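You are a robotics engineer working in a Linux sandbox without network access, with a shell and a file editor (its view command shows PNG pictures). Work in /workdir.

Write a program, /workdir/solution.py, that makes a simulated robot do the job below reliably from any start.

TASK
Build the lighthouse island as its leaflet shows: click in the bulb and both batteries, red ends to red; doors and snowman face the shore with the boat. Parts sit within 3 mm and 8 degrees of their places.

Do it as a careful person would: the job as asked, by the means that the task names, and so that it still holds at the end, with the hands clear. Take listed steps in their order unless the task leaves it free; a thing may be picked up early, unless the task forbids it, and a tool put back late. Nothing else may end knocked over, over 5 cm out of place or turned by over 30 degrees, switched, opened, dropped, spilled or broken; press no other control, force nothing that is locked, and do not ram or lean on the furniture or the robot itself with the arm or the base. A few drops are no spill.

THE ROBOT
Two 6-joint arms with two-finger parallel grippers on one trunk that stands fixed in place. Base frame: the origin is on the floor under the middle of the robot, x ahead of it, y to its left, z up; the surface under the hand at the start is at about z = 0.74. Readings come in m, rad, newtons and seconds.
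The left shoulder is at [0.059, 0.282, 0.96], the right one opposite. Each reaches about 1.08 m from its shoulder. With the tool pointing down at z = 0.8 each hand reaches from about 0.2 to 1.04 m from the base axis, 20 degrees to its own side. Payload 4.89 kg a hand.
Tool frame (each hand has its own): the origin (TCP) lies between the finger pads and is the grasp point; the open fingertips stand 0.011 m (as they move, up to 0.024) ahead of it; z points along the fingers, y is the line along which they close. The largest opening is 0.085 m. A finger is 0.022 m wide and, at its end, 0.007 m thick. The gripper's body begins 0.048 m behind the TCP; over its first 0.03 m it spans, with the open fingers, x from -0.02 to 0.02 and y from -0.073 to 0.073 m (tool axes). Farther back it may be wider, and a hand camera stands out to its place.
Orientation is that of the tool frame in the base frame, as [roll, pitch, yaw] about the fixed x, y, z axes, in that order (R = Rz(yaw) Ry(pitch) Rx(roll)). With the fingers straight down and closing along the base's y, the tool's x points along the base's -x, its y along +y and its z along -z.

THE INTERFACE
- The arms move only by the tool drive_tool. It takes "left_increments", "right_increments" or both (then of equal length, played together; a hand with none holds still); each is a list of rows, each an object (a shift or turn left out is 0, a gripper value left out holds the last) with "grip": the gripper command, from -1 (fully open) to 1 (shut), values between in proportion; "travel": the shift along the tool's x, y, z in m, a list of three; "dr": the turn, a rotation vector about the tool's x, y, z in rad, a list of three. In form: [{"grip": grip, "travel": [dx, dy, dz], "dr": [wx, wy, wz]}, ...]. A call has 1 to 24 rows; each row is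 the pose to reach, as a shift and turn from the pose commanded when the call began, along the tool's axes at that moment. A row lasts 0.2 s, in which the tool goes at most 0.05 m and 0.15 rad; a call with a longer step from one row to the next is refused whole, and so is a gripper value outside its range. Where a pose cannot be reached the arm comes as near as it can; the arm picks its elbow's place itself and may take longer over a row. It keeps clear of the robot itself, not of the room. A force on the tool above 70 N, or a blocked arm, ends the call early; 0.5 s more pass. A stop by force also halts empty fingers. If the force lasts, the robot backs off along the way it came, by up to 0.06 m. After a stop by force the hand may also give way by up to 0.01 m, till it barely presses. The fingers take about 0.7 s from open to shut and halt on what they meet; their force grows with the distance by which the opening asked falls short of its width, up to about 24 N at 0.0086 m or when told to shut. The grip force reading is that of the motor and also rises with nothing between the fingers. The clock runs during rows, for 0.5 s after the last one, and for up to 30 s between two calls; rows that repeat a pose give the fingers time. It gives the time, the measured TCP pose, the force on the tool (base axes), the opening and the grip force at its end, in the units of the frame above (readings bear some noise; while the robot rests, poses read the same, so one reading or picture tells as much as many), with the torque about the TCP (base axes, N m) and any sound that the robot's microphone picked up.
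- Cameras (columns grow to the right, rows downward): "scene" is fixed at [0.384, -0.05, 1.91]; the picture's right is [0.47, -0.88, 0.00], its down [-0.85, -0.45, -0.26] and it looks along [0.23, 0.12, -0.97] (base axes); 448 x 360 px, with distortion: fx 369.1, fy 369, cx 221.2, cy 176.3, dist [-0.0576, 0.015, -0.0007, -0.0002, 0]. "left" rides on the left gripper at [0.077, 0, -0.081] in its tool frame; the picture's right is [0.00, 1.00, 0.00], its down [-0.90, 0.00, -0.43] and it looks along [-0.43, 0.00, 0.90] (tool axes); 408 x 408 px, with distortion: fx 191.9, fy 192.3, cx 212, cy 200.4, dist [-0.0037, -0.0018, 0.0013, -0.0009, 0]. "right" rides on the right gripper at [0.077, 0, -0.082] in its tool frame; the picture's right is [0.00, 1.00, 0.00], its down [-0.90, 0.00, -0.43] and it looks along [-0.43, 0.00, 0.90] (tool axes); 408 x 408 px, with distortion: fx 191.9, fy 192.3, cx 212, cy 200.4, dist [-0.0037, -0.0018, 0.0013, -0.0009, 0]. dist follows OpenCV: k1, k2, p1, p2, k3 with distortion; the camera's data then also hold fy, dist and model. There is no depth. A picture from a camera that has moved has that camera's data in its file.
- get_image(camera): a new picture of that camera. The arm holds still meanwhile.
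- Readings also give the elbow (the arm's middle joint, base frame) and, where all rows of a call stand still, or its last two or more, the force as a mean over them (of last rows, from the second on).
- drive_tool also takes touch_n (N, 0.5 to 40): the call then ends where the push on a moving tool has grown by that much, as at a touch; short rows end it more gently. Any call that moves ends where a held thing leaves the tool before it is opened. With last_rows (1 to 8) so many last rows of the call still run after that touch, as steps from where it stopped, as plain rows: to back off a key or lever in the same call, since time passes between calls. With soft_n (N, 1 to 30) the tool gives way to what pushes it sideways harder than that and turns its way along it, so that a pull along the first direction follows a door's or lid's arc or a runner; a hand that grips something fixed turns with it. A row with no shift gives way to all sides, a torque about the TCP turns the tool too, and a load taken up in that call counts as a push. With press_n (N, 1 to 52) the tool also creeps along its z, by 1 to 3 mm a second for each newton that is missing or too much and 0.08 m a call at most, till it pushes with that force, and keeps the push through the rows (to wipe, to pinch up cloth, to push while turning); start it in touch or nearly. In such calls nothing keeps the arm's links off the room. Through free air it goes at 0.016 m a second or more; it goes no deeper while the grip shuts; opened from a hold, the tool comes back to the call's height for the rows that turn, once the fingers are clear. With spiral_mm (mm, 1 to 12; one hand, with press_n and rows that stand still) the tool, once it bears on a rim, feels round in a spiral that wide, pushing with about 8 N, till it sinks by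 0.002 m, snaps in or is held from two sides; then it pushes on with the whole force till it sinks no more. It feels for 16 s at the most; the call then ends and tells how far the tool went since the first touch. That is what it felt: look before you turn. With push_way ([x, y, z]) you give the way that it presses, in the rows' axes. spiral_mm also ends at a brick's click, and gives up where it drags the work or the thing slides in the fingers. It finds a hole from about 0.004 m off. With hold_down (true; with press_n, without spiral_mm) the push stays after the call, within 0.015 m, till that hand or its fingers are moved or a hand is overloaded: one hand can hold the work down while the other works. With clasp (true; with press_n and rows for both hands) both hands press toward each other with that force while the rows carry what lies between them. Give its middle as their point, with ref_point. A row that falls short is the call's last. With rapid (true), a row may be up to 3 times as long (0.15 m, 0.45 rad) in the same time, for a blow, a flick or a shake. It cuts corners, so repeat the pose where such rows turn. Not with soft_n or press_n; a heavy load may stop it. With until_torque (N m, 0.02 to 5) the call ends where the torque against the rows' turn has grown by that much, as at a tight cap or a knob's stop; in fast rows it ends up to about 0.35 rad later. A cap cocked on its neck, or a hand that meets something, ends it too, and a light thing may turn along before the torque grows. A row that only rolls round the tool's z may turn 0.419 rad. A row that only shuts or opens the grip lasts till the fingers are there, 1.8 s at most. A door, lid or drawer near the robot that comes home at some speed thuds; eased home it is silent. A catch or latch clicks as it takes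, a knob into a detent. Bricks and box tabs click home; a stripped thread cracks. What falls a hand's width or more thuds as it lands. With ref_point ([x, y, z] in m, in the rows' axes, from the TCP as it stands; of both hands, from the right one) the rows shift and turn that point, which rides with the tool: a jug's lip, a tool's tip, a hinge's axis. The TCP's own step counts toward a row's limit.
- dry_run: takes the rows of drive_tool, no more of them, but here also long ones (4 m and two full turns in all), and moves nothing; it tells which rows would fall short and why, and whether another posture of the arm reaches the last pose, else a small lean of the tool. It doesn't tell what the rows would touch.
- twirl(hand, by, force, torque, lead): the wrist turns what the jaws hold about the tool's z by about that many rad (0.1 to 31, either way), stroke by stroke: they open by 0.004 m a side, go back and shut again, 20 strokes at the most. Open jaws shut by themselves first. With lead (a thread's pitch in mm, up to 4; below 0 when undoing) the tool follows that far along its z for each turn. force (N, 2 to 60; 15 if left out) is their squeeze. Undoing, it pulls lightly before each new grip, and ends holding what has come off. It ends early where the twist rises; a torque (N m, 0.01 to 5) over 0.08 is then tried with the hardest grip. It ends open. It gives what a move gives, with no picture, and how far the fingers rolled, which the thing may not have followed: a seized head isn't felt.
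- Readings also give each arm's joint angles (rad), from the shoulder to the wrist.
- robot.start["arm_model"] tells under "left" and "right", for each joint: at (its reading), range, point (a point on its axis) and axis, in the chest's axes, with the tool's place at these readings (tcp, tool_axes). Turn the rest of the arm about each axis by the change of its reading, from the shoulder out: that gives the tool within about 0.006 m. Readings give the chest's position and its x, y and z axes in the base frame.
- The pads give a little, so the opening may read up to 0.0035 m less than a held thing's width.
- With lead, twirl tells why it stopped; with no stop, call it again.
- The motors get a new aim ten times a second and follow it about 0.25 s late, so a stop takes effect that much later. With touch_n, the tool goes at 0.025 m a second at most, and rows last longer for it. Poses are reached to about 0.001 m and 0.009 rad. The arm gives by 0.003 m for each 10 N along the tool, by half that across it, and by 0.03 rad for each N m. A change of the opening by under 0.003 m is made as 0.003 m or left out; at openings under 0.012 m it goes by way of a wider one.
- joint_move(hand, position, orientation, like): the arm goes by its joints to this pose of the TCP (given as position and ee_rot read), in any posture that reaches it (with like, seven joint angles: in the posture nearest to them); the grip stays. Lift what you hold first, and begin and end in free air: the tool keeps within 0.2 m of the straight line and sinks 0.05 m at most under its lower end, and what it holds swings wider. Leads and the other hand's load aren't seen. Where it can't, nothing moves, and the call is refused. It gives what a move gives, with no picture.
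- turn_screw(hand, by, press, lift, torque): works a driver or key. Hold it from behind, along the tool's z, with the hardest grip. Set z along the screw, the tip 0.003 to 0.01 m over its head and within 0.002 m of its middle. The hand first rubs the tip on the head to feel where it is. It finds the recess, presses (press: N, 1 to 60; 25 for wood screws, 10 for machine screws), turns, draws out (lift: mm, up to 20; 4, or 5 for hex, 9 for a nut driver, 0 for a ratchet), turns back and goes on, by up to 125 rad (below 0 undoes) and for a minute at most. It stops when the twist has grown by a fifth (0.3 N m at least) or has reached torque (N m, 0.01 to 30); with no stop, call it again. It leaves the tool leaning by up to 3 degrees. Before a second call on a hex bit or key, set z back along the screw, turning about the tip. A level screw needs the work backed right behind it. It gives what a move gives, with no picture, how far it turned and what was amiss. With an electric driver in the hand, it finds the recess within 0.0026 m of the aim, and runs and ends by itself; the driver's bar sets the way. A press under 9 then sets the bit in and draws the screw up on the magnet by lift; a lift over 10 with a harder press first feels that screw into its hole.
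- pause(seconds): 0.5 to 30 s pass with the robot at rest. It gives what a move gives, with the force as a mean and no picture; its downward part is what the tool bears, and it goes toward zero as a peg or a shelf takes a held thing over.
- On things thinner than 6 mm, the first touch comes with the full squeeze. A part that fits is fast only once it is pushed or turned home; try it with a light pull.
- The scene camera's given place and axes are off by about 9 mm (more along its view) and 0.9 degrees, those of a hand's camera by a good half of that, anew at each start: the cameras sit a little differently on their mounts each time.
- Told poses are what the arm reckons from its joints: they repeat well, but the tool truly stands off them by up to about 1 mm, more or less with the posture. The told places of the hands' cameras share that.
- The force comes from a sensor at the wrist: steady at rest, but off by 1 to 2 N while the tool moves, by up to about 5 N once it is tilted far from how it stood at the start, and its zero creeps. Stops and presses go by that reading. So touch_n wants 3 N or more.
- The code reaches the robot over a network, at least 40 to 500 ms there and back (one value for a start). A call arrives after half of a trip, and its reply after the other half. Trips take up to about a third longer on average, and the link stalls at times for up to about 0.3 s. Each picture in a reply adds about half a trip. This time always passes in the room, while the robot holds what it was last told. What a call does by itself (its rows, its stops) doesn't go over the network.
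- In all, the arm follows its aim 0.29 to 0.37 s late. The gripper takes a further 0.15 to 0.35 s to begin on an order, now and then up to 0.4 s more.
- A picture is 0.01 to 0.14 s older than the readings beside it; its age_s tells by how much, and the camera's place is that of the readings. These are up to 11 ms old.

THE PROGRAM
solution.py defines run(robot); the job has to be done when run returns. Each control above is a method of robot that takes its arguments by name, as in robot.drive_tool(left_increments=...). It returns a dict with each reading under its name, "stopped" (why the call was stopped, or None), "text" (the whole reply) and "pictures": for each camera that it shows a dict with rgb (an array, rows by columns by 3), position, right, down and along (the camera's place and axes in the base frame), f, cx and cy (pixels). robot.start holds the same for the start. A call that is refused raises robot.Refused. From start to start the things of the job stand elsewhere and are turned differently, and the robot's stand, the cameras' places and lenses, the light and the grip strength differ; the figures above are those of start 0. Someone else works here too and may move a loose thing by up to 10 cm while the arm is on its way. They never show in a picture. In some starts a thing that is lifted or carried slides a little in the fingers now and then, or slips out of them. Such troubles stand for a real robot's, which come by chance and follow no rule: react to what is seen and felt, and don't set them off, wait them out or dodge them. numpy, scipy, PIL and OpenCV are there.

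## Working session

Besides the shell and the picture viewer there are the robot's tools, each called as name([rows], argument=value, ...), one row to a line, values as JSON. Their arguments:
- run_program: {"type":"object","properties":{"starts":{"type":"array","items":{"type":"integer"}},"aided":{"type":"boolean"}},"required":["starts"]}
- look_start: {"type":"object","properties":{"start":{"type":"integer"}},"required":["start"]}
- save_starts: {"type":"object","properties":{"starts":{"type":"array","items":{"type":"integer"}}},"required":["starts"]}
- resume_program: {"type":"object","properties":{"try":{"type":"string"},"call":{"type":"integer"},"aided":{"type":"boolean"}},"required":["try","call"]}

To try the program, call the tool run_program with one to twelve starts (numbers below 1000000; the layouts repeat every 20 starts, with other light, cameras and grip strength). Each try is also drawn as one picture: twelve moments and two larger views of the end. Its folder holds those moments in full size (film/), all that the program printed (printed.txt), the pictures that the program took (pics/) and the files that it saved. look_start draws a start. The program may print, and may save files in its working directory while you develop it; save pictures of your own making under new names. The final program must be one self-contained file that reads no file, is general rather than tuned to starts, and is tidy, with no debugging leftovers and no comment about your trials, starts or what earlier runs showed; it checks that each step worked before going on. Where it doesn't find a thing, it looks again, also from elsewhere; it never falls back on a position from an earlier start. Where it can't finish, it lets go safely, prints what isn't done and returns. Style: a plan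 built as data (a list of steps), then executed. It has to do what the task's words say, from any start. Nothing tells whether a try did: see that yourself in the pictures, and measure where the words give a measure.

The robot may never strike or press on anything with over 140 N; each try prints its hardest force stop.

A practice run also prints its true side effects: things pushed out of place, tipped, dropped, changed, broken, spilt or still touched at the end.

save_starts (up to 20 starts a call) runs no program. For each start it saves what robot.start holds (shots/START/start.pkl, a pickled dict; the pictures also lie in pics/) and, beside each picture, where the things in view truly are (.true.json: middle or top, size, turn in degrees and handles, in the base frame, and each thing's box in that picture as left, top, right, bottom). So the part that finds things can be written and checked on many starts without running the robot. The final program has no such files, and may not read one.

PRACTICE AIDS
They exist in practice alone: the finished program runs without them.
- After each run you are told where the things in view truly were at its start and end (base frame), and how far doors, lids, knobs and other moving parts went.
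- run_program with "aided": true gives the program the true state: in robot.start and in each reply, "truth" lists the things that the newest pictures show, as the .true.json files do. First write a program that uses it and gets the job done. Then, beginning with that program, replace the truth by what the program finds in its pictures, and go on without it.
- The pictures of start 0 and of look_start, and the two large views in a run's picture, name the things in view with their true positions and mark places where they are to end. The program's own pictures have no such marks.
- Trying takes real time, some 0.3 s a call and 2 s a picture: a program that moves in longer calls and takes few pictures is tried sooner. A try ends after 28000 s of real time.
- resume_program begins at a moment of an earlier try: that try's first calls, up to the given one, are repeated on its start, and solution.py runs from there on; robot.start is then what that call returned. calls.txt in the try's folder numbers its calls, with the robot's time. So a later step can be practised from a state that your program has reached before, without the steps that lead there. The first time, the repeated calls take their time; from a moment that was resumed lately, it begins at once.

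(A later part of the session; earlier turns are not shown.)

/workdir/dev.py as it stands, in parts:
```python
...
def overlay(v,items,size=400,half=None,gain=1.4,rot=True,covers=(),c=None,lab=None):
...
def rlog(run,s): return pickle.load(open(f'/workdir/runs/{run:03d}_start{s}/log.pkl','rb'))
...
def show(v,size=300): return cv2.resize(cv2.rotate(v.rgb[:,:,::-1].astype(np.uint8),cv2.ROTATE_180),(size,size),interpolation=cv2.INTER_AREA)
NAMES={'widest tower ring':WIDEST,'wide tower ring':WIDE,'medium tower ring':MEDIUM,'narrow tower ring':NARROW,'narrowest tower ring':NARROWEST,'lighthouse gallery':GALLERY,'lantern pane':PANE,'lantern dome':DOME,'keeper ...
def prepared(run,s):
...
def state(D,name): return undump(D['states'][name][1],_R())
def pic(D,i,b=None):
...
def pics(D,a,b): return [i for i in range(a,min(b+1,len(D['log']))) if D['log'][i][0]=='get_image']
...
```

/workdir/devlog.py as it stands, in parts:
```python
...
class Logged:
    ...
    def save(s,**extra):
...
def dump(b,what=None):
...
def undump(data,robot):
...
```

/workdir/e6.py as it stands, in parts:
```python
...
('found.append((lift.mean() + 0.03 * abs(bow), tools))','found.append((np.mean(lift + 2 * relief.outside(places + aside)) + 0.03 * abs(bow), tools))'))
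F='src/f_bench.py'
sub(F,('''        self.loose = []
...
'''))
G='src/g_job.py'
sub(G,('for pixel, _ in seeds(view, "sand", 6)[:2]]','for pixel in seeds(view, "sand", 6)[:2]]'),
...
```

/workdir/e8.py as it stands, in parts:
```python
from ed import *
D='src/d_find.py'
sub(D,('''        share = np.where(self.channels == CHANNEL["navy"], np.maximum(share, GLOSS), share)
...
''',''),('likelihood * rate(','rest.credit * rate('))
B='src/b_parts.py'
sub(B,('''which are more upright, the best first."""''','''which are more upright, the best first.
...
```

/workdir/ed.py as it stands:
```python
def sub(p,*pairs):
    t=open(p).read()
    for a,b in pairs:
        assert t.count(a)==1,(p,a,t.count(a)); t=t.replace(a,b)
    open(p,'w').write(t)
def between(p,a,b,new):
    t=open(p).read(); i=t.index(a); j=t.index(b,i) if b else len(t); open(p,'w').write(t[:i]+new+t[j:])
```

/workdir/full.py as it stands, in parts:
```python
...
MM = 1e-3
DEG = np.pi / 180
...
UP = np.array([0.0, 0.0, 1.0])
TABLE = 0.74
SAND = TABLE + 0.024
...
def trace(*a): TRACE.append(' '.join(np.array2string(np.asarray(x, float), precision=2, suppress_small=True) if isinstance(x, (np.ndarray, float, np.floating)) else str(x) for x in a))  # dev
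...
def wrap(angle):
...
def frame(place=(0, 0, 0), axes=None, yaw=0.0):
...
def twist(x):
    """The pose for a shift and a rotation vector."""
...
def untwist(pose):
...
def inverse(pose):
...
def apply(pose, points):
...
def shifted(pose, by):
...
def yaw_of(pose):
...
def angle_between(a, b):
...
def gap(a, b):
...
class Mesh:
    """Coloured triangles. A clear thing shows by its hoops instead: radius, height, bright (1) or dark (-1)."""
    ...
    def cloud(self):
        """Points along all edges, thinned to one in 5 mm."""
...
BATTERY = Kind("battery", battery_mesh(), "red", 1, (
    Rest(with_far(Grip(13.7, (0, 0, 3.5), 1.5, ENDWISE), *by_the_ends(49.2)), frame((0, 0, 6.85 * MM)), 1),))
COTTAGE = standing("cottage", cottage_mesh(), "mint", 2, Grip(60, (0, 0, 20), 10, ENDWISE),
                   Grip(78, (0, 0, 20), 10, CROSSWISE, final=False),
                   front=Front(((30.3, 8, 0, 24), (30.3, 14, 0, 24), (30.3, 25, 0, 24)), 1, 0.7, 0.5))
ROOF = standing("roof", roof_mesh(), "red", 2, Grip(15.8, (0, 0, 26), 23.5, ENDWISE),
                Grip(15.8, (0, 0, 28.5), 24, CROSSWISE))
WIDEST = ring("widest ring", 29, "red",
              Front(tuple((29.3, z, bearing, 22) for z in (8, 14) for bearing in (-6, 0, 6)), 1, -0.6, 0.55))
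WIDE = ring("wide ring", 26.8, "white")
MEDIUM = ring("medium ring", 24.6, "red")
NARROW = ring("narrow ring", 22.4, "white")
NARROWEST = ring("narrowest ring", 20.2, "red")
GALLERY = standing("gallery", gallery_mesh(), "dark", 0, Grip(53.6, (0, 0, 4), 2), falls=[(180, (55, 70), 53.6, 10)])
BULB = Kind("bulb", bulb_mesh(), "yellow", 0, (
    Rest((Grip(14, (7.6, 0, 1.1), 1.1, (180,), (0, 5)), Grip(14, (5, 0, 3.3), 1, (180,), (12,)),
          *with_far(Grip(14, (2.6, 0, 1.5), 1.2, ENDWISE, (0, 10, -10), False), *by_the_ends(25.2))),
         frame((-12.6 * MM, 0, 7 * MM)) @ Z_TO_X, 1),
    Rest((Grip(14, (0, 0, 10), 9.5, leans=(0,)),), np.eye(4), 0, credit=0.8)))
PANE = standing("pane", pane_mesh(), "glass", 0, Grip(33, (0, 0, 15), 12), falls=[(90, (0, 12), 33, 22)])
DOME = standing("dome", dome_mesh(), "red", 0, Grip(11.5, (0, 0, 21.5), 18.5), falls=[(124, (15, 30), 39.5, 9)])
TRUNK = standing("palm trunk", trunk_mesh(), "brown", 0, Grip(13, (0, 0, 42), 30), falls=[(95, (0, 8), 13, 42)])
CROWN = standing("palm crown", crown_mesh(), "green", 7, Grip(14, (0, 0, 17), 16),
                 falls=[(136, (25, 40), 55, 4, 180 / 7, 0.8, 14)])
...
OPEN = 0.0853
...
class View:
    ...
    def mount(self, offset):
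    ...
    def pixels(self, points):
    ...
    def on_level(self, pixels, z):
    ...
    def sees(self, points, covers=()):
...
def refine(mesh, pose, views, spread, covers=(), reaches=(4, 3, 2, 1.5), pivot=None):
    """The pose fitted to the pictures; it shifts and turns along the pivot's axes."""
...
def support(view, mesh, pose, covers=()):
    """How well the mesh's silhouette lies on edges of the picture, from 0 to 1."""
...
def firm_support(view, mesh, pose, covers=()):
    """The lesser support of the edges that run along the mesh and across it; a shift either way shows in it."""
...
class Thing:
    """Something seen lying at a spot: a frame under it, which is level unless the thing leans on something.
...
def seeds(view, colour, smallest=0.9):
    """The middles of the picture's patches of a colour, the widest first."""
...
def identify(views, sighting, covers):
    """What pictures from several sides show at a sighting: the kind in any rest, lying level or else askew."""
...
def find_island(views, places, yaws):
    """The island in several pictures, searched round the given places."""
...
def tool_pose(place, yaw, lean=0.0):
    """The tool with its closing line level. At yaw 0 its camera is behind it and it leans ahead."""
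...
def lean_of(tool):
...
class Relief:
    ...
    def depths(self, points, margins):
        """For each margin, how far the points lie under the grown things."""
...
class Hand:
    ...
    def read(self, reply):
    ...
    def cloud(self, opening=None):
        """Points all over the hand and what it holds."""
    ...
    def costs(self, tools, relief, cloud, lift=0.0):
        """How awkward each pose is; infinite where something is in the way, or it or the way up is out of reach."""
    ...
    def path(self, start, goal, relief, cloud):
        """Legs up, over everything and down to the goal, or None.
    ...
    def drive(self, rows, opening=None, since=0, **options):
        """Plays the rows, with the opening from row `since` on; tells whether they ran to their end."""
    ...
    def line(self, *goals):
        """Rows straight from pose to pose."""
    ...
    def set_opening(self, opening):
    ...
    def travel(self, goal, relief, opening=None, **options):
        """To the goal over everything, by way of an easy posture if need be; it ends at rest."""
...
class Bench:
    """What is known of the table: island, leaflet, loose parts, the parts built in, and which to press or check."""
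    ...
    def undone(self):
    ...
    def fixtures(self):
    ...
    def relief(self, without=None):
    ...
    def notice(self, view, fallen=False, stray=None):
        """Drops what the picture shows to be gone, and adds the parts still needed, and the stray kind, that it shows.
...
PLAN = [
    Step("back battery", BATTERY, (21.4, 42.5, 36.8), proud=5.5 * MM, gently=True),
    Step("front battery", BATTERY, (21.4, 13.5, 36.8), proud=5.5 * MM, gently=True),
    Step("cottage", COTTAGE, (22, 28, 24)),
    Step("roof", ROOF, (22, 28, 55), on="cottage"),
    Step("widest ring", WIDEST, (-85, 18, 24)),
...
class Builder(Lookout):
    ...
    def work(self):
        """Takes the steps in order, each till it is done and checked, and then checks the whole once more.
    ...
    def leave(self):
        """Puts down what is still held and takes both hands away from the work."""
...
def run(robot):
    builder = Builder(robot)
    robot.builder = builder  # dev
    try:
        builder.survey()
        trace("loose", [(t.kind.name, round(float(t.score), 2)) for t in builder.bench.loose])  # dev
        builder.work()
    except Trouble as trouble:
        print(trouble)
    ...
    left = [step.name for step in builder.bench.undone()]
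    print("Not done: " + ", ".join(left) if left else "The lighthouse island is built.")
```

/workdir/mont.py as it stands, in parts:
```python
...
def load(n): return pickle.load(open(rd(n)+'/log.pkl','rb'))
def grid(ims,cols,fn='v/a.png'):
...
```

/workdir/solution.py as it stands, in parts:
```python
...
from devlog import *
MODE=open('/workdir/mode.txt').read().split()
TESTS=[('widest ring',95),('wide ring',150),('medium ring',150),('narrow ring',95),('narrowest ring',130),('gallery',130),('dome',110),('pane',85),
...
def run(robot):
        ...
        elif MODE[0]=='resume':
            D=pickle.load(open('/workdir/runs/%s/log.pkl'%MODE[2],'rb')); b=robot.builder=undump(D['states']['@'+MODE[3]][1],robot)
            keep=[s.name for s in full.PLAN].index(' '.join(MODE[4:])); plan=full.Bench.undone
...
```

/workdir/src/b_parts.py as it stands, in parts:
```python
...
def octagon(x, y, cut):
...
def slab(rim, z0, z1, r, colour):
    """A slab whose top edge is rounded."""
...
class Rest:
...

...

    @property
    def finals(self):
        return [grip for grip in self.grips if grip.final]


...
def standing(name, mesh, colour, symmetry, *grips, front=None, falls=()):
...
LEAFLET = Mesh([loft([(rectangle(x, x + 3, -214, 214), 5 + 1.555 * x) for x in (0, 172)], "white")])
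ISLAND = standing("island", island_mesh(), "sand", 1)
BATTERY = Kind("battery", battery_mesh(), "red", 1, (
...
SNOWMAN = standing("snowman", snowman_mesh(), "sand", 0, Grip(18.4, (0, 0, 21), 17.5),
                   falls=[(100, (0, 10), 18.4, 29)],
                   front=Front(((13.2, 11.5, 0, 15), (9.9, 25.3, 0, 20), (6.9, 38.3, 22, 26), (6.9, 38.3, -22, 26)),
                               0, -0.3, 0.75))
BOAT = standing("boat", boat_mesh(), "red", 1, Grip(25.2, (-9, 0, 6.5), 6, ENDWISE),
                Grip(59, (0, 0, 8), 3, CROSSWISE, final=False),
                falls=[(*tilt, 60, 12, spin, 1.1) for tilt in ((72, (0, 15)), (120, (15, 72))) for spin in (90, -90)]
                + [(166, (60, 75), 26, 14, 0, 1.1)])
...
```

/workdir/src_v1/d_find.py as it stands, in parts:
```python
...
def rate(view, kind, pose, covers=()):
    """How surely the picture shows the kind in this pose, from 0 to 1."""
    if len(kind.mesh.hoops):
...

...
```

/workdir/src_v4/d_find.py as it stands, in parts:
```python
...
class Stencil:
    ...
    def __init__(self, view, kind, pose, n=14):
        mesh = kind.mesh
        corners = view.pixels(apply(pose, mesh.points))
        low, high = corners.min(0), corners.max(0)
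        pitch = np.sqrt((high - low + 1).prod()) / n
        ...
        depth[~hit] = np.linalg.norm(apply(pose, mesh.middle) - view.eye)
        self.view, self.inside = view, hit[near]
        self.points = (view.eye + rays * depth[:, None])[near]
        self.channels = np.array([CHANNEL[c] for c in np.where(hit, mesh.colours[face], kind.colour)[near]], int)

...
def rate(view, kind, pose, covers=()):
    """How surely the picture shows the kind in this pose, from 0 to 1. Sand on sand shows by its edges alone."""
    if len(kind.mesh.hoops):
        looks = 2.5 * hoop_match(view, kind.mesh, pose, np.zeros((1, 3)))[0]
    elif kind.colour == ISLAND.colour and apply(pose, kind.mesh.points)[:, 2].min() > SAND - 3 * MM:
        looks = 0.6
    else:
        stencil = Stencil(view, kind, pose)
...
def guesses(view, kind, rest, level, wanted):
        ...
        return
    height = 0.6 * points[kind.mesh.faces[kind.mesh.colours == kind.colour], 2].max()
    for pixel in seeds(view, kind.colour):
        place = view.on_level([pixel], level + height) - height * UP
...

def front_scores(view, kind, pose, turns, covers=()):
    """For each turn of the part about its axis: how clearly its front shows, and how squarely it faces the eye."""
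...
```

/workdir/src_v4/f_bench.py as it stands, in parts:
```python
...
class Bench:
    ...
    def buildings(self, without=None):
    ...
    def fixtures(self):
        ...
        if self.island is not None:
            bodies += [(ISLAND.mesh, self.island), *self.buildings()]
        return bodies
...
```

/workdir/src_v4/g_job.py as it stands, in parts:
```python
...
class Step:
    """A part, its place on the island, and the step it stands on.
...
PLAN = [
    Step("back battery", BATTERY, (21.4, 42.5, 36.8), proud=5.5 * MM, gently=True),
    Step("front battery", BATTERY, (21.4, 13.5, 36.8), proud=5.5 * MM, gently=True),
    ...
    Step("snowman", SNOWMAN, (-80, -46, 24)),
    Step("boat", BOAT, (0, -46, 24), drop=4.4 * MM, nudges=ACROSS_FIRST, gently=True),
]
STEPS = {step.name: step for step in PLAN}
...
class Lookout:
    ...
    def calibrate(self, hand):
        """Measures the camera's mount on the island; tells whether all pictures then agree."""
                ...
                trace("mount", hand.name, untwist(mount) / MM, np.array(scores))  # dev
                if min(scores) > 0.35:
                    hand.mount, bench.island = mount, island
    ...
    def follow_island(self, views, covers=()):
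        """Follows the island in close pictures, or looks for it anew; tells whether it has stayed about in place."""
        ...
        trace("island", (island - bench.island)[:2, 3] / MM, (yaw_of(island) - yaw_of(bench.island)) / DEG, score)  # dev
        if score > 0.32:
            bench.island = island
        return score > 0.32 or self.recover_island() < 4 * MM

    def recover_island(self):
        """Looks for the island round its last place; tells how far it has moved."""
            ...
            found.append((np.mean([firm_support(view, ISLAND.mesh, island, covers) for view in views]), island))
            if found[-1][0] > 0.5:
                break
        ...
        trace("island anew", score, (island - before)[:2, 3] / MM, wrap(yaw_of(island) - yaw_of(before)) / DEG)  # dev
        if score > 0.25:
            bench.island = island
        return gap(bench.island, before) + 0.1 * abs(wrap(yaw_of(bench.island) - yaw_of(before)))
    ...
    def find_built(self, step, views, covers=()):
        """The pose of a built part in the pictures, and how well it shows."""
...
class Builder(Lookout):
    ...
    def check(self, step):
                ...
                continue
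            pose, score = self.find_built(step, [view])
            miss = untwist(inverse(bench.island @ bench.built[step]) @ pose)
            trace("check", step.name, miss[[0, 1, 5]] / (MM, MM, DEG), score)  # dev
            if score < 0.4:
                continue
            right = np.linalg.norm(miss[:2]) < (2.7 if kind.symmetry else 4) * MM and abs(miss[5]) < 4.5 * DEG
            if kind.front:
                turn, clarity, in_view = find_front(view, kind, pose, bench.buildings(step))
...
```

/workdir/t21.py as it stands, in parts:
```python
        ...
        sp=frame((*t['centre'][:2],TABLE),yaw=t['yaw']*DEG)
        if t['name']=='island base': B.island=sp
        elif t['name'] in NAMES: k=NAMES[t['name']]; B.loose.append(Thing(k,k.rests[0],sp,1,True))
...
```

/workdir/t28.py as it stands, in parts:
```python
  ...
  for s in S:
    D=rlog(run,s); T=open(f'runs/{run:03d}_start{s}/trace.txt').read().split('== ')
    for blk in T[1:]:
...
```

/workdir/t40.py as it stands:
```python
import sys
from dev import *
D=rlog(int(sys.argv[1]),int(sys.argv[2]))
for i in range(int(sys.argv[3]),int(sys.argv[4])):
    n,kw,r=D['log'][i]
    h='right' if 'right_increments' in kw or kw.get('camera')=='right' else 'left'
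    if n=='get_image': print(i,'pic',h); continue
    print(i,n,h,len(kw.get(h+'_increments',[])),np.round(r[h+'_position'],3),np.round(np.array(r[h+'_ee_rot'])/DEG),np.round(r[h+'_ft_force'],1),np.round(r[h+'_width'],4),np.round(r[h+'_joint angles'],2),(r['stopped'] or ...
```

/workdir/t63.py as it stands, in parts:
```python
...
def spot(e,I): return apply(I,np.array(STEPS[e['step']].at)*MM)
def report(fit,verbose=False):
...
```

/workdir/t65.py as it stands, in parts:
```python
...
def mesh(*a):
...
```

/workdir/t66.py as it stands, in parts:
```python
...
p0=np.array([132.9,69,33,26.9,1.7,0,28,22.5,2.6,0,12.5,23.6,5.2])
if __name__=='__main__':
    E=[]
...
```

```bash
cd /workdir && python - <<'E'
from ed import *
sub('src/b_parts.py',('ISLAND = standing("island"','SEA = Mesh([slab(octagon(139.4, 74.3, 26), 0.3, 12.5, 9, "blue")])\nISLAND = standing("island"'))
sub('src/f_bench.py',('bodies += [(ISLAND.mesh, self.island), *self.buildings()]','bodies += [(SEA, self.island), (ISLAND.mesh, self.island), *self.buildings()]'))
sub('src/g_job.py',('Step("boat", BOAT, (0, -46, 24), drop=4.4 * MM,','Step("boat", BOAT, (0.7, -46, 24), drop=2 * MM,'))
E
./build.sh; cat > t67.py <<'E'
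from dev import *
import sys,re,t63
run=int(sys.argv[1]); M={}
for s in map(int,sys.argv[2:]):
    D=rlog(run,s); b=state(D,'back battery'); L=open(f'runs/{run:03d}_start{s}/trace.txt').read().split('\n')
    P=[];groups=[]
    for l in L:
        if l.startswith('    [pic'): P.append(int(l.split()[1]))
        if l.startswith('mount'): groups.append((l.split()[1],P[-4:],l))
        if l.startswith('=='): break
    for h in b.hands: h.old,h.mount=h.mount,np.eye(4)
    O=[pic(D,i,b) for i in P[:3]]
    places=[v.on_level([p],TABLE)[0] for v in O for p in seeds(v,'sand',6)[:2]]
    I=find_island(O,places,np.arange(12)*30*DEG); line=f'{s} first {gap(I,b.bench.island)/MM:.0f}mm'
    for name,ii,l in groups:
        V=[pic(D,i,b) for i in ii]; m,I=calibrate(V,I); h=[h for h in b.hands if h.name==name][0]; M[s,name]=m
        line+=f' | {(untwist(inverse(h.old)@m)/MM).round(1)} {np.round([firm_support(v,ISLAND.mesh,I) for v in V],2)}'
    print(line)
if run==28:
    def fit(e):
        v=e['view']; v.mount(M[e['s'],e['hand']])
        starts=[e['before']@frame(2.5*MM*way) for way in (0*UP,*np.eye(3)[:2],*-np.eye(3)[:2])]
        p=max((refine(ISLAND.mesh,st,[v],(0.003,0.003,0,0,0,0.02),e['cov']) for st in starts),key=lambda p:support(v,ISLAND.mesh,p,e['cov'])); F.append(firm_support(v,ISLAND.mesh,p,e['cov'])); e['after']=p
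        G.append(max(firm_support(v,ISLAND.mesh,refine(ISLAND.mesh,p@frame(d),[v],(0.003,0.003,0,0,0,0.02),e['cov']),e['cov']) for d in ((0.02,0,0),(-0.02,0,0),(0,0.02,0),(0,-.02,0))))
        return p
    F=[];G=[]; t63.report(fit); print(np.percentile(F,[0,2,5,50]),np.percentile(G,[50,95,98,100]))
E
python t67.py 28 62 63 65 67 69 70 72 73
```

```text
62 first 8mm | [-0.  -0.1  0.  -0.4 -0.7  4.7] [0.83 0.84 0.67 0.86] | [ 0.1 -0.1  0.  -0.5 -1.6  4.6] [0.86 0.83 0.75 0.86]
63 first 2mm | [ 0.3  0.1 -0.1  0.3 -1.7  1. ] [0.85 0.88 0.68 0.86] | [-0.   0.1  0.   0.3 -0.3  1.9] [0.87 0.87 0.79 0.87]
65 first 3mm | [-0.3  0.1 -0.   0.6  1.9 -2.5] [0.85 0.84 0.82 0.85] | [ 0.1  0.1 -0.   0.2 -0.5  2.1] [0.88 0.85 0.77 0.86]
67 first 4mm | [ 0.4  0.  -0.   0.1 -2.   1.5] [0.89 0.89 0.85 0.87] | [-0.2  0.2 -0.   0.9  2.  -4.6] [0.85 0.87 0.81 0.87]
69 first 6mm | [ 0.3 -0.1 -0.1 -0.4 -1.8  2.4] [0.88 0.9  0.81 0.89] | [ 0.1  0.1 -0.   0.5 -0.7  1.8] [0.9  0.91 0.74 0.87]
70 first 5mm | [ 0.2  0.1 -0.1  0.5 -1.3  1.1] [0.83 0.87 0.67 0.86] | [-0.2  0.1 -0.   0.7  1.1 -2. ] [0.77 0.86 0.8  0.83]
72 first 8mm | [-0.2 -0.   0.1  0.  -0.2  5.4] [0.86 0.84 0.68 0.86] | [-0.3 -0.1  0.  -0.2  0.6  2.5] [0.88 0.9  0.83 0.85]
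73 first 3mm | [ 0.   0.1 -0.   0.4 -0.4  1.2] [0.81 0.84 0.75 0.85] | [ 0.2 -0.  -0.1 -0.2 -0.9 -0.1] [0.88 0.9  0.84 0.87]
rms 0.52  p90 0.77 max 1.62  >1.5: 2
[0.596 0.611 0.631 0.789] [0.154 0.255 0.271 0.287]
```

```bash
cd /workdir && python - <<'E'
from ed import *
sub('src/g_job.py',('if min(scores) > 0.35:','if min(scores) > 0.42:'),('''        if score > 0.32:
            bench.island = island
        return score > 0.32 or self.recover_island() < 4 * MM''','''        if score < 0.4:
            return self.recover_island() < 4 * MM
        bench.island = island
        return True'''),('if found[-1][0] > 0.5:','if found[-1][0] > 0.55:'),('        if score > 0.25:\n            bench.island = island','        if score > 0.3:\n            bench.island = island'))
E
./build.sh; cat > t68.py <<'E'
from dev import *
import sys,re,collections
def checks(run,s):
    D=rlog(run,s); L=open(f'runs/{run:03d}_start{s}/trace.txt').read().split('\n'); S=sorted(int(k[1:]) for k in D['states'] if k[0]=='@')
    for l in L:
        if l.startswith('    [pic'): i=int(l.split()[1])
        if l.startswith('check '):
            name=l[6:l.index('[')-1]; b=state(D,'@%d'%max(k for k in S if k<i)); yield STEPS[name],b,pic(D,i,b),i
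if __name__=='__main__':
  R=collections.defaultdict(list)
  for s in map(int,sys.argv[2:]):
    for step,b,v,i in checks(int(sys.argv[1]),s):
        if step.on is None:
            b.recover_island=lambda:0; b.follow_island([v])
        pose,score=b.find_built(step,[v]); cov=b.bench.buildings(step); mesh=step.kind.mesh
        C=[refine(mesh,pose@twist((0,0,0.002*(a!=0 or c!=0),a,c,0)),[v],(0.002,0.002,0.001,0.1,0.1,0.03*bool(step.kind.symmetry)),cov) for a,c in ((0,0),(.17,0),(-.17,0),(0,.17),(0,-.17))]
        sc=[support(v,mesh,p,cov) for p in C]; p=C[np.argmax(sc)]
        R[step.kind.name].append((score,max(sc)-score,angle_between(p[:3,2],UP)/DEG,s,i))
  for k,r in R.items():
    r=np.array(r); print(k,len(r),'score min %.2f med %.2f'%(r[:,0].min(),np.median(r[:,0])),' tilt med %.1f'%np.median(r[:,2]),[(round(a,2),round(g,2),round(t),int(s),int(i)) for a,g,t,s,i in r.tolist() if t>4 and g>0.04])
E
python t68.py 28 62 63 65 67 69 70 72 73
```

```text
battery 18 score min 0.60 med 0.71  tilt med 9.8 [(0.69, 0.05, 10, 62, 73), (0.73, 0.06, 10, 65, 70), (0.71, 0.07, 10, 65, 95), (0.66, 0.06, 10, 69, 70), (0.72, 0.05, 10, 69, 93), (0.6, 0.08, 10, 72, 96), (0.64, 0.04, 10, 73, 149)]
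cottage 8 score min 0.79 med 0.88  tilt med 0.4 []
roof 16 score min 0.71 med 0.86  tilt med 0.3 []
widest ring 8 score min 0.71 med 0.80  tilt med 0.3 []
wide ring 8 score min 0.81 med 0.86  tilt med 0.2 []
medium ring 8 score min 0.76 med 0.80  tilt med 0.4 []
narrow ring 8 score min 0.81 med 0.85  tilt med 0.2 []
narrowest ring 8 score min 0.72 med 0.81  tilt med 0.5 []
gallery 8 score min 0.67 med 0.73  tilt med 0.8 []
bulb 8 score min 0.77 med 0.83  tilt med 1.0 []
pane 8 score min 0.64 med 0.73  tilt med 0.7 []
dome 16 score min 0.70 med 0.80  tilt med 0.5 []
palm trunk 16 score min 0.73 med 0.83  tilt med 0.2 []
palm crown 32 score min 0.74 med 0.80  tilt med 0.4 []
snowman 16 score min 0.60 med 0.73  tilt med 0.2 []
boat 16 score min 0.44 med 0.76  tilt med 0.7 [(0.49, 0.19, 18, 72, 366), (0.44, 0.12, 20, 72, 381)]
```

```bash
cd /workdir && python t40.py 28 73 53 90 | grep -v pic | cut -c1-150 | awk 'NR%1==0' | sed 's/drive_tool right//; s/stopped in row/S/; s/(right hand): the force on the tool.*//' | head -26; python cr.py 50 28:73:56,59,62,65,77,80,83,86:0.724,-0.014,0.785
```

```text
54  24 [ 0.724 -0.039  0.846] [180.  20.  88.] [-0.6 -1.2  0.6] 0.0136 [0.44 0.91 0.   1.01 1.75 1.89 2.08] 
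55  2 [ 0.724 -0.039  0.846] [180.  20.  88.] [-0.6 -1.2  0.7] 0.0136 [0.44 0.91 0.   1.01 1.75 1.89 2.08] 
57  6 [ 0.726 -0.005  0.821] [180.  20.  88.] [-0.1  0.1  1.4] 0.0136 [0.48 0.99 0.   0.92 1.73 1.88 2.12] 
58  18 [ 0.726 -0.006  0.809] [180.  21.  88.] [-0.3 -1.2  1.9] 0.0136 [0.48 1.   0.   0.93 1.75 1.88 2.12] S 14 (right h
60  2 [ 0.725 -0.004  0.817] [180.  20.  88.] [-0.6  0.1 -0.3] 0.0136 [0.48 0.99 0.   0.92 1.73 1.88 2.12] 
61  14 [ 0.725 -0.004  0.81 ] [180.  20.  88.] [-1.4 -0.3  2.2] 0.0136 [0.48 1.   0.   0.93 1.74 1.88 2.12] S 9 (right ha
63  2 [ 0.726 -0.006  0.818] [180.  20.  88.] [-1.  -0.1  1.5] 0.0136 [0.48 0.99 0.   0.92 1.74 1.88 2.12] 
64  16 [ 0.726 -0.006  0.808] [180.  20.  88.] [-0.8  0.5  0.6] 0.0136 [0.48 1.   0.   0.93 1.75 1.88 2.12] S 13 (right h
66  2 [ 0.726 -0.006  0.817] [180.  20.  88.] [-1.   0.2  0.3] 0.0136 [0.48 0.99 0.   0.92 1.73 1.88 2.12] 
67  14 [ 0.726 -0.006  0.808] [180.  21.  88.] [-0.8 -0.3  1.2] 0.0136 [0.48 1.   0.   0.93 1.75 1.88 2.12] S 11 (right h
69  2 [ 0.724 -0.005  0.816] [180.  20.  88.] [-0.6 -0.9  1.6] 0.0136 [0.48 0.99 0.   0.93 1.74 1.88 2.12] 
70  14 [ 0.725 -0.006  0.808] [180.  21.  88.] [-0.1  0.   2.3] 0.0136 [0.48 1.   0.   0.93 1.75 1.88 2.12] S 12 (right h
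72  7 [ 0.724 -0.039  0.846] [-180.   20.   87.] [-0.2  0.7  1.2] 0.0136 [0.44 0.91 0.   1.   1.73 1.88 2.09] 
74  6 [ 0.726 -0.003  0.821] [-180.   20.   87.] [-0.9 -0.1  1.4] 0.0136 [0.48 1.   0.   0.9  1.71 1.87 2.13] 
75  18 [ 0.726 -0.003  0.81 ] [-180.   20.   88.] [-0.1 -0.2  1.7] 0.0136 [0.48 1.   0.   0.92 1.74 1.88 2.12] S 13 (righ
77  2 [ 0.725 -0.008  0.818] [-180.   20.   88.] [-0.3  0.3  0.4] 0.0136 [0.48 0.99 0.   0.93 1.73 1.88 2.12] 
78  16 [ 0.726 -0.008  0.816] [-180.   20.   88.] [-1.3  0.7  1.5] 0.0136 [0.48 0.99 0.   0.93 1.74 1.88 2.12] S 5 (right
80  6 [ 0.724 -0.039  0.846] [180.  20.  88.] [-1.3 -0.1  1. ] 0.0136 [0.44 0.91 0.   1.   1.74 1.88 2.08] 
82  6 [ 0.727 -0.007  0.821] [180.  20.  88.] [-0.9 -0.2  1.7] 0.0136 [0.48 0.99 0.   0.92 1.72 1.88 2.12] 
83  18 [ 0.726 -0.006  0.808] [-180.   20.   88.] [-1.6  0.7  1.8] 0.0136 [0.48 1.   0.   0.92 1.74 1.88 2.12] S 16 (righ
85  2 [ 0.724 -0.004  0.817] [180.  20.  88.] [-0.5  0.2  1.2] 0.0136 [0.48 0.99 0.   0.92 1.73 1.88 2.12] 
86  14 [ 0.724 -0.004  0.811] [180.  20.  88.] [-0.9 -0.2  2.8] 0.0136 [0.48 1.   0.   0.93 1.74 1.88 2.12] S 9 (right ha
88  13 [0.53  0.032 0.819] [-180.   28.   90.] [-1.1 -0.8  1.3] 0.0136 [0.69 0.76 0.   1.36 1.79 1.93 2.32] 
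```

View /workdir/v/a.png

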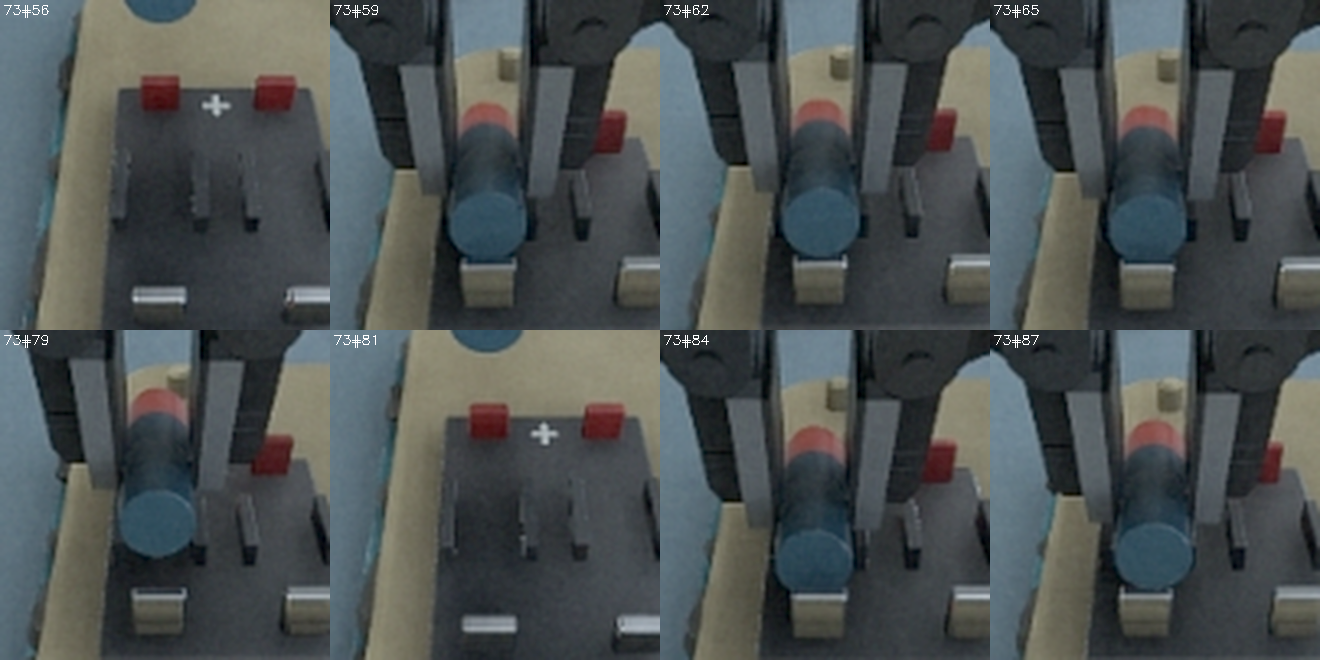

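```bash
cd /workdir && python - <<'E'
from ed import *
sub('src/d_find.py',('def front_scores(','''def find_tipped(view, mesh, pose, score, covers):
    """A pose in which the mesh is perched on one side, and its support, if that is clearly more than the score."""
    for turn in np.r_[np.eye(2), -np.eye(2)] * 10 * DEG:
        tipped = refine(mesh, pose @ twist((0, 0, 2 * MM, *turn, 0)), [view], (0.002, 0.002, 0.001, 0.1, 0.1, 0), covers)
        if angle_between(tipped[:3, 2], UP) > 6 * DEG and support(view, mesh, tipped, covers) > score + 0.06:
            return tipped, support(view, mesh, tipped, covers)
    return pose, score


def front_scores('''))
sub('src/g_job.py',('''            pose, score = self.find_built(step, [view])
            miss =''','''            pose, score = self.find_built(step, [view])
            if not step.proud:
                pose, score = find_tipped(view, kind.mesh, pose, score, bench.buildings(step))
            miss ='''),('and abs(miss[5]) < 4.5 * DEG','and abs(miss[3:]).max() < 4.5 * DEG'),('miss[[0, 1, 5]] / (MM, MM, DEG), score)','miss[[0, 1, 3, 4, 5]] / (MM, MM, DEG, DEG, DEG), score)'))
E
./build.sh; python - <<'E'
from t68 import *
for s in (72,):
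  for step,b,v,i in checks(28,s):
    if step.kind is BOAT:
        b.follow_island([v]); pose,score=b.find_built(step,[v]); p,sc=find_tipped(v,BOAT.mesh,pose,score,b.bench.buildings(step)); print(score,sc,untwist(inverse(pose)@p))
E
./dr.sh 27 1 400 | tail -2; python cr.py 60 27:1:545,560,580,600:0.45,0.02,0.775
```

```text
0.49354688895461524 0.6622803858006323 [-0.001 -0.002  0.002 -0.305  0.029  0.003]
0.4434722810433476 0.5615948024170923 [ 0.    -0.002  0.002 -0.348 -0.038 -0.003]
front palm crown: |r0 0.74 DROP[0.49 0. 0.74]#513 |r0S 0.74
snowman: |r0 0.62 DROP[0.45 0.02 0.74]#541 ST(0d,0.16) ST(0d,0.24) ST(0d,0.2) ST(0d,0.12) ST(0d,0.19) ST(0d,0.17) ST(0d,0.25) ST(11d,0.25) ST(0d,0.16) ST(0d,0.17) ST(0d,0.16) ST(0d,0.14) ST(0d,0.21) ST(0d,0.21) ST(0d,0.19) ST(0d,0.2) ST(0d,0.15) ST(0d,0.21) ST(0d,0.19) ST(0d,0.21) ST(0d,0.21) ST(0d,0.2) ST(2d,0.18) ST(0d,0.15) ST(27d,0.27) ST(0d,0.14) ST(0d,0.18) ST(0d,0.17) ST(0d,0.18) ST(0d,0.12
```

View /workdir/v/a.png

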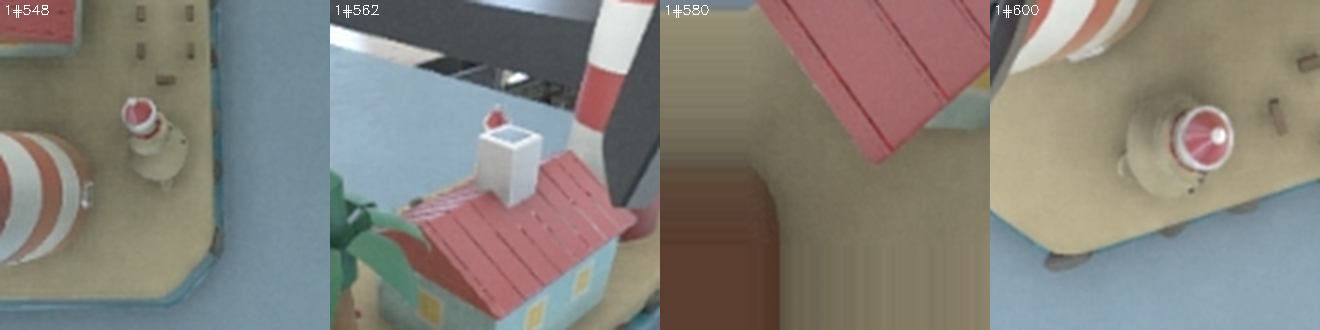

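```bash
cd /workdir && python - <<'E'
from ed import *
sub('src/b_parts.py',('''    @property
    def alike(self):''','''    def colour_at(self, height):
        """The colour that tells it when it lies so high. Up on the sand, a thing of sand is told by its red."""
        return "red" if self.colour == "sand" and height > TABLE + 0.015 else self.colour

    @property
    def alike(self):'''))
sub('src/d_find.py',('''        mesh = kind.mesh
        corners = view.pixels(apply(pose, mesh.points))''','''        mesh = kind.mesh
        colour = kind.colour_at(apply(pose, mesh.points)[:, 2].min())
        corners = view.pixels(apply(pose, mesh.points))'''),
('''        self.view, self.inside = view, hit[near]''','''        hit &= (colour == kind.colour) | (mesh.colours[face] != kind.colour)
        self.view, self.inside = view, hit[near]'''),
('mesh.colours[face], kind.colour)[near]], int)','mesh.colours[face], colour)[near]], int)'),
(''' from 0 to 1. Sand on sand shows by its edges alone."""''',''' from 0 to 1."""'''),
('''    elif kind.colour == ISLAND.colour and apply(pose, kind.mesh.points)[:, 2].min() > SAND - 3 * MM:
        looks = 0.6
''',''),
('''    height = 0.6 * points[kind.mesh.faces[kind.mesh.colours == kind.colour], 2].max()
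    for pixel in seeds(view, kind.colour):''','''    colour = kind.colour_at(level)
    height = 0.6 * points[kind.mesh.faces[kind.mesh.colours == colour], 2].max()
    for pixel in seeds(view, colour):'''))
E
./build.sh; cat > t69.py <<'E'
from dev import *
import time,sys
D=rlog(27,1); S=sorted(int(k[1:]) for k in D['states'] if k[0]=='@'); b=state(D,'@%d'%[k for k in S if k>541][0]); B=b.bench
for i in pics(D,543,700)[:22]:
    B.loose=[t for t in B.loose if t.kind is BOAT]; B.mistaken=[]; v=pic(D,i,b); t=time.time(); B.notice(v,True)
    print(i,round(time.time()-t,1),[(t.kind.rests.index(t.rest),(t.spot[:3,3]*1e3).round().tolist(),round(float(t.score),2)) for t in B.hints if t.kind is SNOWMAN])
E
python t69.py | cut -c1-230
```

```text
548 0.3 [(0, [469.0, 30.0, 764.0], 0.32)]
551 0.3 [(1, [415.0, -2.0, 740.0], 0.3)]
553 0.1 []
555 0.2 [(0, [469.0, 31.0, 764.0], 0.21)]
557 0.2 []
559 0.2 []
562 0.4 [(1, [244.0, 157.0, 740.0], 0.19), (1, [243.0, 226.0, 740.0], 0.22), (1, [242.0, 237.0, 740.0], 0.17), (1, [247.0, 164.0, 740.0], 0.19)]
564 0.2 []
566 0.3 [(0, [468.0, 29.0, 764.0], 0.23), (0, [468.0, 30.0, 764.0], 0.21)]
568 0.4 [(0, [468.0, 30.0, 764.0], 0.24), (0, [468.0, 30.0, 764.0], 0.23)]
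571 0.3 [(0, [470.0, 30.0, 764.0], 0.3), (0, [470.0, 30.0, 764.0], 0.31), (1, [238.0, -54.0, 740.0], 0.18)]
573 0.3 [(1, [551.0, 409.0, 740.0], 0.24)]
576 0.6 [(0, [234.0, -39.0, 740.0], 0.16), (0, [469.0, 31.0, 764.0], 0.25), (0, [470.0, 31.0, 764.0], 0.25), (1, [223.0, -39.0, 740.0], 0.16)]
578 0.2 [(0, [468.0, 32.0, 764.0], 0.25)]
580 0.2 []
582 0.3 [(1, [561.0, 413.0, 740.0], 0.17), (1, [616.0, 416.0, 740.0], 0.19)]
585 0.3 [(0, [471.0, 33.0, 764.0], 0.23)]
587 0.5 [(0, [471.0, 30.0, 764.0], 0.28), (0, [471.0, 30.0, 764.0], 0.28), (1, [222.0, 78.0, 740.0], 0.19)]
589 0.5 [(0, [475.0, 33.0, 764.0], 0.26)]
592 0.7 [(0, [231.0, 68.0, 740.0], 0.16), (0, [231.0, -81.0, 740.0], 0.26), (0, [469.0, 31.0, 764.0], 0.29), (0, [469.0, 31.0, 764.0], 0.29), (0, [469.0, 31.0, 764.0], 0.28), (1, [218.0, 66.0, 740.0], 0.18), (1, [224.0, -91.0, 740
595 0.2 [(1, [558.0, -4.0, 764.0], 0.2)]
597 0.2 [(0, [468.0, 29.0, 764.0], 0.25)]
```

```bash
cd /workdir && cat > t70.py <<'E'
from dev import *
import time,sys
D=rlog(27,1); S=sorted(int(k[1:]) for k in D['states'] if k[0]=='@'); b=state(D,'@%d'%[k for k in S if k>541][0]); B=b.bench
p=np.array([0.465,0.028,0.79]); C=[]
for i in pics(D,543,len(D['log'])):
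    v=pic(D,i,b)
    if v.sees(p[None]+[[0,0,0],[0,0,-.02],[0,0,.02]],B.fixtures()).all() and np.linalg.norm(v.eye-p)<0.23: C.append((i,round(np.arctan2(*(v.eye-p)[1::-1])/DEG),round(np.linalg.norm(v.eye-p),2)))
print(C); out=[]
for ii in ([c[0] for c in C[:3]],[c[0] for c in C[-3:]]):
    V=[pic(D,i,b) for i in ii]; s=Thing(SNOWMAN,SNOWMAN.rests[0],frame((0.469,0.03,SAND)),0.3); t=time.time()
    th=identify(V,s,B.fixtures()); print(time.time()-t,[(round(float(x.score),2),round(angle_between(x.pose[:3,2],UP)/DEG),(x.pose[:3,3]*1e3).round()) for x in identify.found])
    out+=[overlay(v,[th.body],220) for v in V]
grid(out,6)
E
python t70.py
```

```text
[(551, 53, np.float64(0.2)), (564, 63, np.float64(0.23)), (566, 92, np.float64(0.18)), (568, 74, np.float64(0.17)), (571, -175, np.float64(0.17)), (573, -154, np.float64(0.2)), (576, -170, np.float64(0.16)), (578, 25, np.float64(0.21)), (587, 160, np.float64(0.17)), (589, -165, np.float64(0.2)), (592, 177, np.float64(0.16)), (595, 163, np.float64(0.22)), (597, 83, np.float64(0.19)), (600, 72, np.float64(0.18)), (603, 37, np.float64(0.2)), (621, 40, np.float64(0.15)), (623, -121, np.float64(0.13)), (625, -68, np.float64(0.19)), (653, 152, np.float64(0.22)), (655, 168, np.float64(0.21)), (673, 65, np.float64(0.15)), (675, -177, np.float64(0.15)), (677, -85, np.float64(0.16)), (690, 55, np.float64(0.16)), (692, 171, np.float64(0.15)), (694, -39, np.float64(0.16)), (709, -55, np.float64(0.23)), (718, -49, np.float64(0.2)), (728, 134, np.float64(0.15)), (730, -169, np.float64(0.16)), (732, -111, np.float64(0.17)), (738, 70, np.float64(0.16)), (741, -72, np.float64(0.15)), (743, -39, np.float64(0.16)), (745, 150, np.float64(0.15)), (748, -155, np.float64(0.2)), (750, -139, np.float64(0.19)), (753, 65, np.float64(0.17)), (755, -145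, np.float64(0.14)), (757, -25, np.float64(0.19)), (791, 25, np.float64(0.23)), (806, 53, np.float64(0.17)), (808, -119, np.float64(0.15)), (810, -59, np.float64(0.18)), (831, 25, np.float64(0.22)), (839, 81, np.float64(0.17)), (842, 65, np.float64(0.22)), (847, -169, np.float64(0.16)), (849, 169, np.float64(0.17)), (851, -119, np.float64(0.18)), (883, 170, np.float64(0.16)), (885, -119, np.float64(0.16)), (888, 125, np.float64(0.16)), (917, 27, np.float64(0.2)), (925, 150, np.float64(0.17)), (927, 179, np.float64(0.17)), (929, -114, np.float64(0.18))]
7.499529123306274 [(0.26, 0, array([468.,  30., 764.])), (0.41, 17, array([456.,  32., 767.])), (0.18, 85, array([434.,  49., 777.]))]
6.8710784912109375 [(0.29, 0, array([469.,  31., 764.])), (0.57, 24, array([454.,  23., 769.])), (0.17, 48, array([476.,  -2., 766.]))]
```

View /workdir/v/a.png

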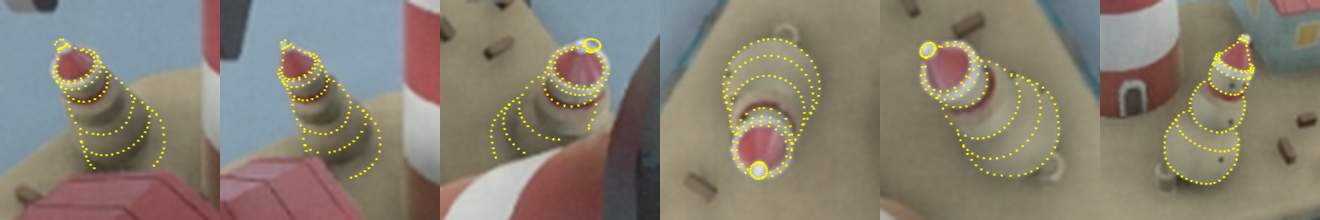

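```bash
cd /workdir && cat > dev_main.py <<'E'
import sys; sys.path.insert(0,'/workdir')
import full,numpy as np
from full import *
from devlog import *
MODE=open('/workdir/mode.txt').read().split()
OPT=dict(m.split('=') for m in MODE if '=' in m)
TRUE={'widest tower ring':WIDEST,'wide tower ring':WIDE,'medium tower ring':MEDIUM,'narrow tower ring':NARROW,'narrowest tower ring':NARROWEST,'lighthouse gallery':GALLERY,'lantern pane':PANE,'lantern dome':DOME,'keeper cottage':COTTAGE,'cottage roof':ROOF,'palm trunk':TRUNK,'palm crown':CROWN,'little rowboat':BOAT,'beacon bulb':BULB,'sand snowman':SNOWMAN}
def verdict(log):
    T=[r['truth'] for n,k,r in log if r.get('truth')]
    if not T: return ''
    T=[t['things'] if isinstance(t,dict) else t for t in T]
    isl=[t for L in T for t in L if t['name']=='island base'][-1]; I=frame((*isl['centre'][:2],TABLE),yaw=isl['yaw']*DEG); out=[]
    for step in PLAN:
        seat=I@step.seat; mid=apply(seat,step.kind.mesh.middle*(step.kind is BOAT,0,1))
        for L in T[::-1]:
            C=[t for t in L if TRUE.get(t['name'],BATTERY if 'batter' in t['name'] else None) is step.kind and np.linalg.norm(t['centre']-mid)<0.014]
            if C: break
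        else: out.append(step.name+' unseen'); continue
        t=C[0]; d=(t['centre']-mid)@I[:3,:3]/MM; yaw=wrap((t['yaw']-isl['yaw'])*DEG)/DEG
        if step.kind is ROOF: yaw=(yaw+90)%180-90
        if not (step.kind.front or step.kind in (ROOF,BOAT)): yaw=0
        full.trace('TRUE',step.name,d,float(yaw),t['tilt'])
        if np.hypot(*d[:2])>2.6 or abs(d[2])>1.6 or abs(yaw)>4.5 or (t['tilt']>3 and step.kind is not BATTERY): out.append(f"{step.name} {d.round(1)} yaw {yaw:.0f} tilt {t['tilt']}")
    return 'VERDICT '+('; '.join(out) or 'ok')
def run(robot):
    robot=Logged(robot); states={}; last=[None]
    full.print=lambda *a: (full.trace('PRINT',*a), print(*a) if str(a[0]).startswith(('Not done','The light')) else None)
    def mark(b,step):
        states.setdefault(step.name,(len(robot.log)-1,dump(b))); states['@%d'%(len(robot.log)-1)]=(len(robot.log)-1,dump(b))
        if step is not last[0]: full.trace('==',step.name,len(robot.log)-1)
        last[0]=step
    aim=full.Builder.take_aim
    rng=np.random.default_rng(int(robot.start['pictures']['left']['rgb'].sum()) if 'left' in (robot.start.get('pictures') or {}) else int(time.time()))
    pool=[s.name for s in full.PLAN if 'only' not in OPT or s.name.split()[-1] in OPT['only'].split(',')]
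    todo=list(rng.choice(pool,min(int(MODE[1]),len(pool)),replace=False))*int(OPT.get('again',1))
    def dropping(b,step,route,turn):
        if step.name in todo and ('edge' in MODE or 'top' in MODE):
            todo.remove(step.name); h=route.hand; relief=b.bench.relief(); mesh=step.kind.mesh
            for _ in range(300):
                O=octagon(0.137,0.072,0.027); k=rng.integers(8); e=O[k]+rng.uniform()*(O[(k+1)%8]-O[k])
                if rng.uniform()>np.linalg.norm(O[(k+1)%8]-O[k])/0.22: continue
                e=e+rng.uniform(-0.008,0.008,2) if rng.uniform()<0.7*('edge' in MODE) else e*rng.uniform(0,0.9)
                p=apply(b.bench.island,(*e,0)); tool=h.tool
                if 'tilt' in MODE and rng.uniform()<0.6: tool=tool_pose(tool[:3,3],yaw_of(tool),lean_of(tool)+rng.uniform(-0.3,0.7))
                tool=shifted(tool,(p-apply(tool@h.load.pose,mesh.middle))*(1,1,0)); pts=apply(tool,h.cloud())
                tool=shifted(tool,(relief.depths(pts,[8])[0].max()+rng.uniform(0.012,0.03))*UP)
                if apply(tool@h.load.pose,mesh.points)[:,2].min()<SAND+0.07 and np.isfinite(h.costs(tool[None],relief,h.cloud(OPEN),0.06)[0]):
                    h.travel(tool,relief); full.trace('DROP',step.name,p)
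                    load,h.load=h.load,None
                    h.drive([h.aim,h.aim],min(load.width+0.012,full.OPEN)); h.drive(h.line(shifted(h.aim,0.03*UP))); h.load=load
                    h.set_opening(0); break
        if step.name in todo:
            todo.remove(step.name); h=route.hand; relief=b.bench.relief()
            tool=route.goal@full.inverse(h.load.pose)
            legs=h.path(h.aim,full.shifted(tool,0.05*full.UP),relief,h.cloud())
            if legs:
                rows=[h.rows(l) for l in legs]; n=len(rows[0]); rows=rows[0]+rows[1]
                k=max(n,int(n+(len(rows)-n)*rng.uniform(0.0,1.0))-3)
                full.trace('DROP',step.name,rows[k][:3,3])
                load,h.load=h.load,None
                if k>20: h.drive(rows[:k-8]); rows=rows[k-8:]; k=8
                h.drive(rows[:k+4],min(load.width+0.008,full.OPEN),k); h.load=load
                h.set_opening(0)
        return aim(b,step,route,turn)
    def studied(b,sighting,views,thing):
        states['study%d'%(len(robot.log)-1)]=(len(robot.log)-1,dump(b,(b,sighting,len(views),thing)))
    full.Builder.studied=studied
    full.Builder.mark=mark; full.Builder.take_aim=dropping
    try:
        if MODE[0]=='resume':
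            D=pickle.load(open('/workdir/runs/%s/log.pkl'%MODE[2],'rb')); b=robot.builder=undump(D['states']['@'+MODE[3]][1],robot)
            keep=[s.name for s in full.PLAN].index(' '.join(m for m in MODE[4:] if '=' not in m)); plan=full.Bench.undone
            full.Bench.undone=lambda self: [s for s in plan(self) if full.PLAN.index(s)<=keep]
            try: b.work()
            except Trouble as e: print(e); full.trace('PRINT',e)
            b.leave(); print([s.name for s in b.bench.undone()])
        else:
            full.run(robot)
            v=verdict(robot.log); print(v); full.trace(v)
        states['end']=(len(robot.log)-1,dump(robot.builder))
    except Exception as e:
        print(repr(e)); full.trace(traceback.format_exc())
    finally: robot.save(states={k:v for k,v in states.items() if v}); full.Builder.take_aim=aim
E
cp dev_main.py solution.py; echo "job 2 top tilt only=pane,snowman again=2" > mode.txt
```

```text
(no output)
```

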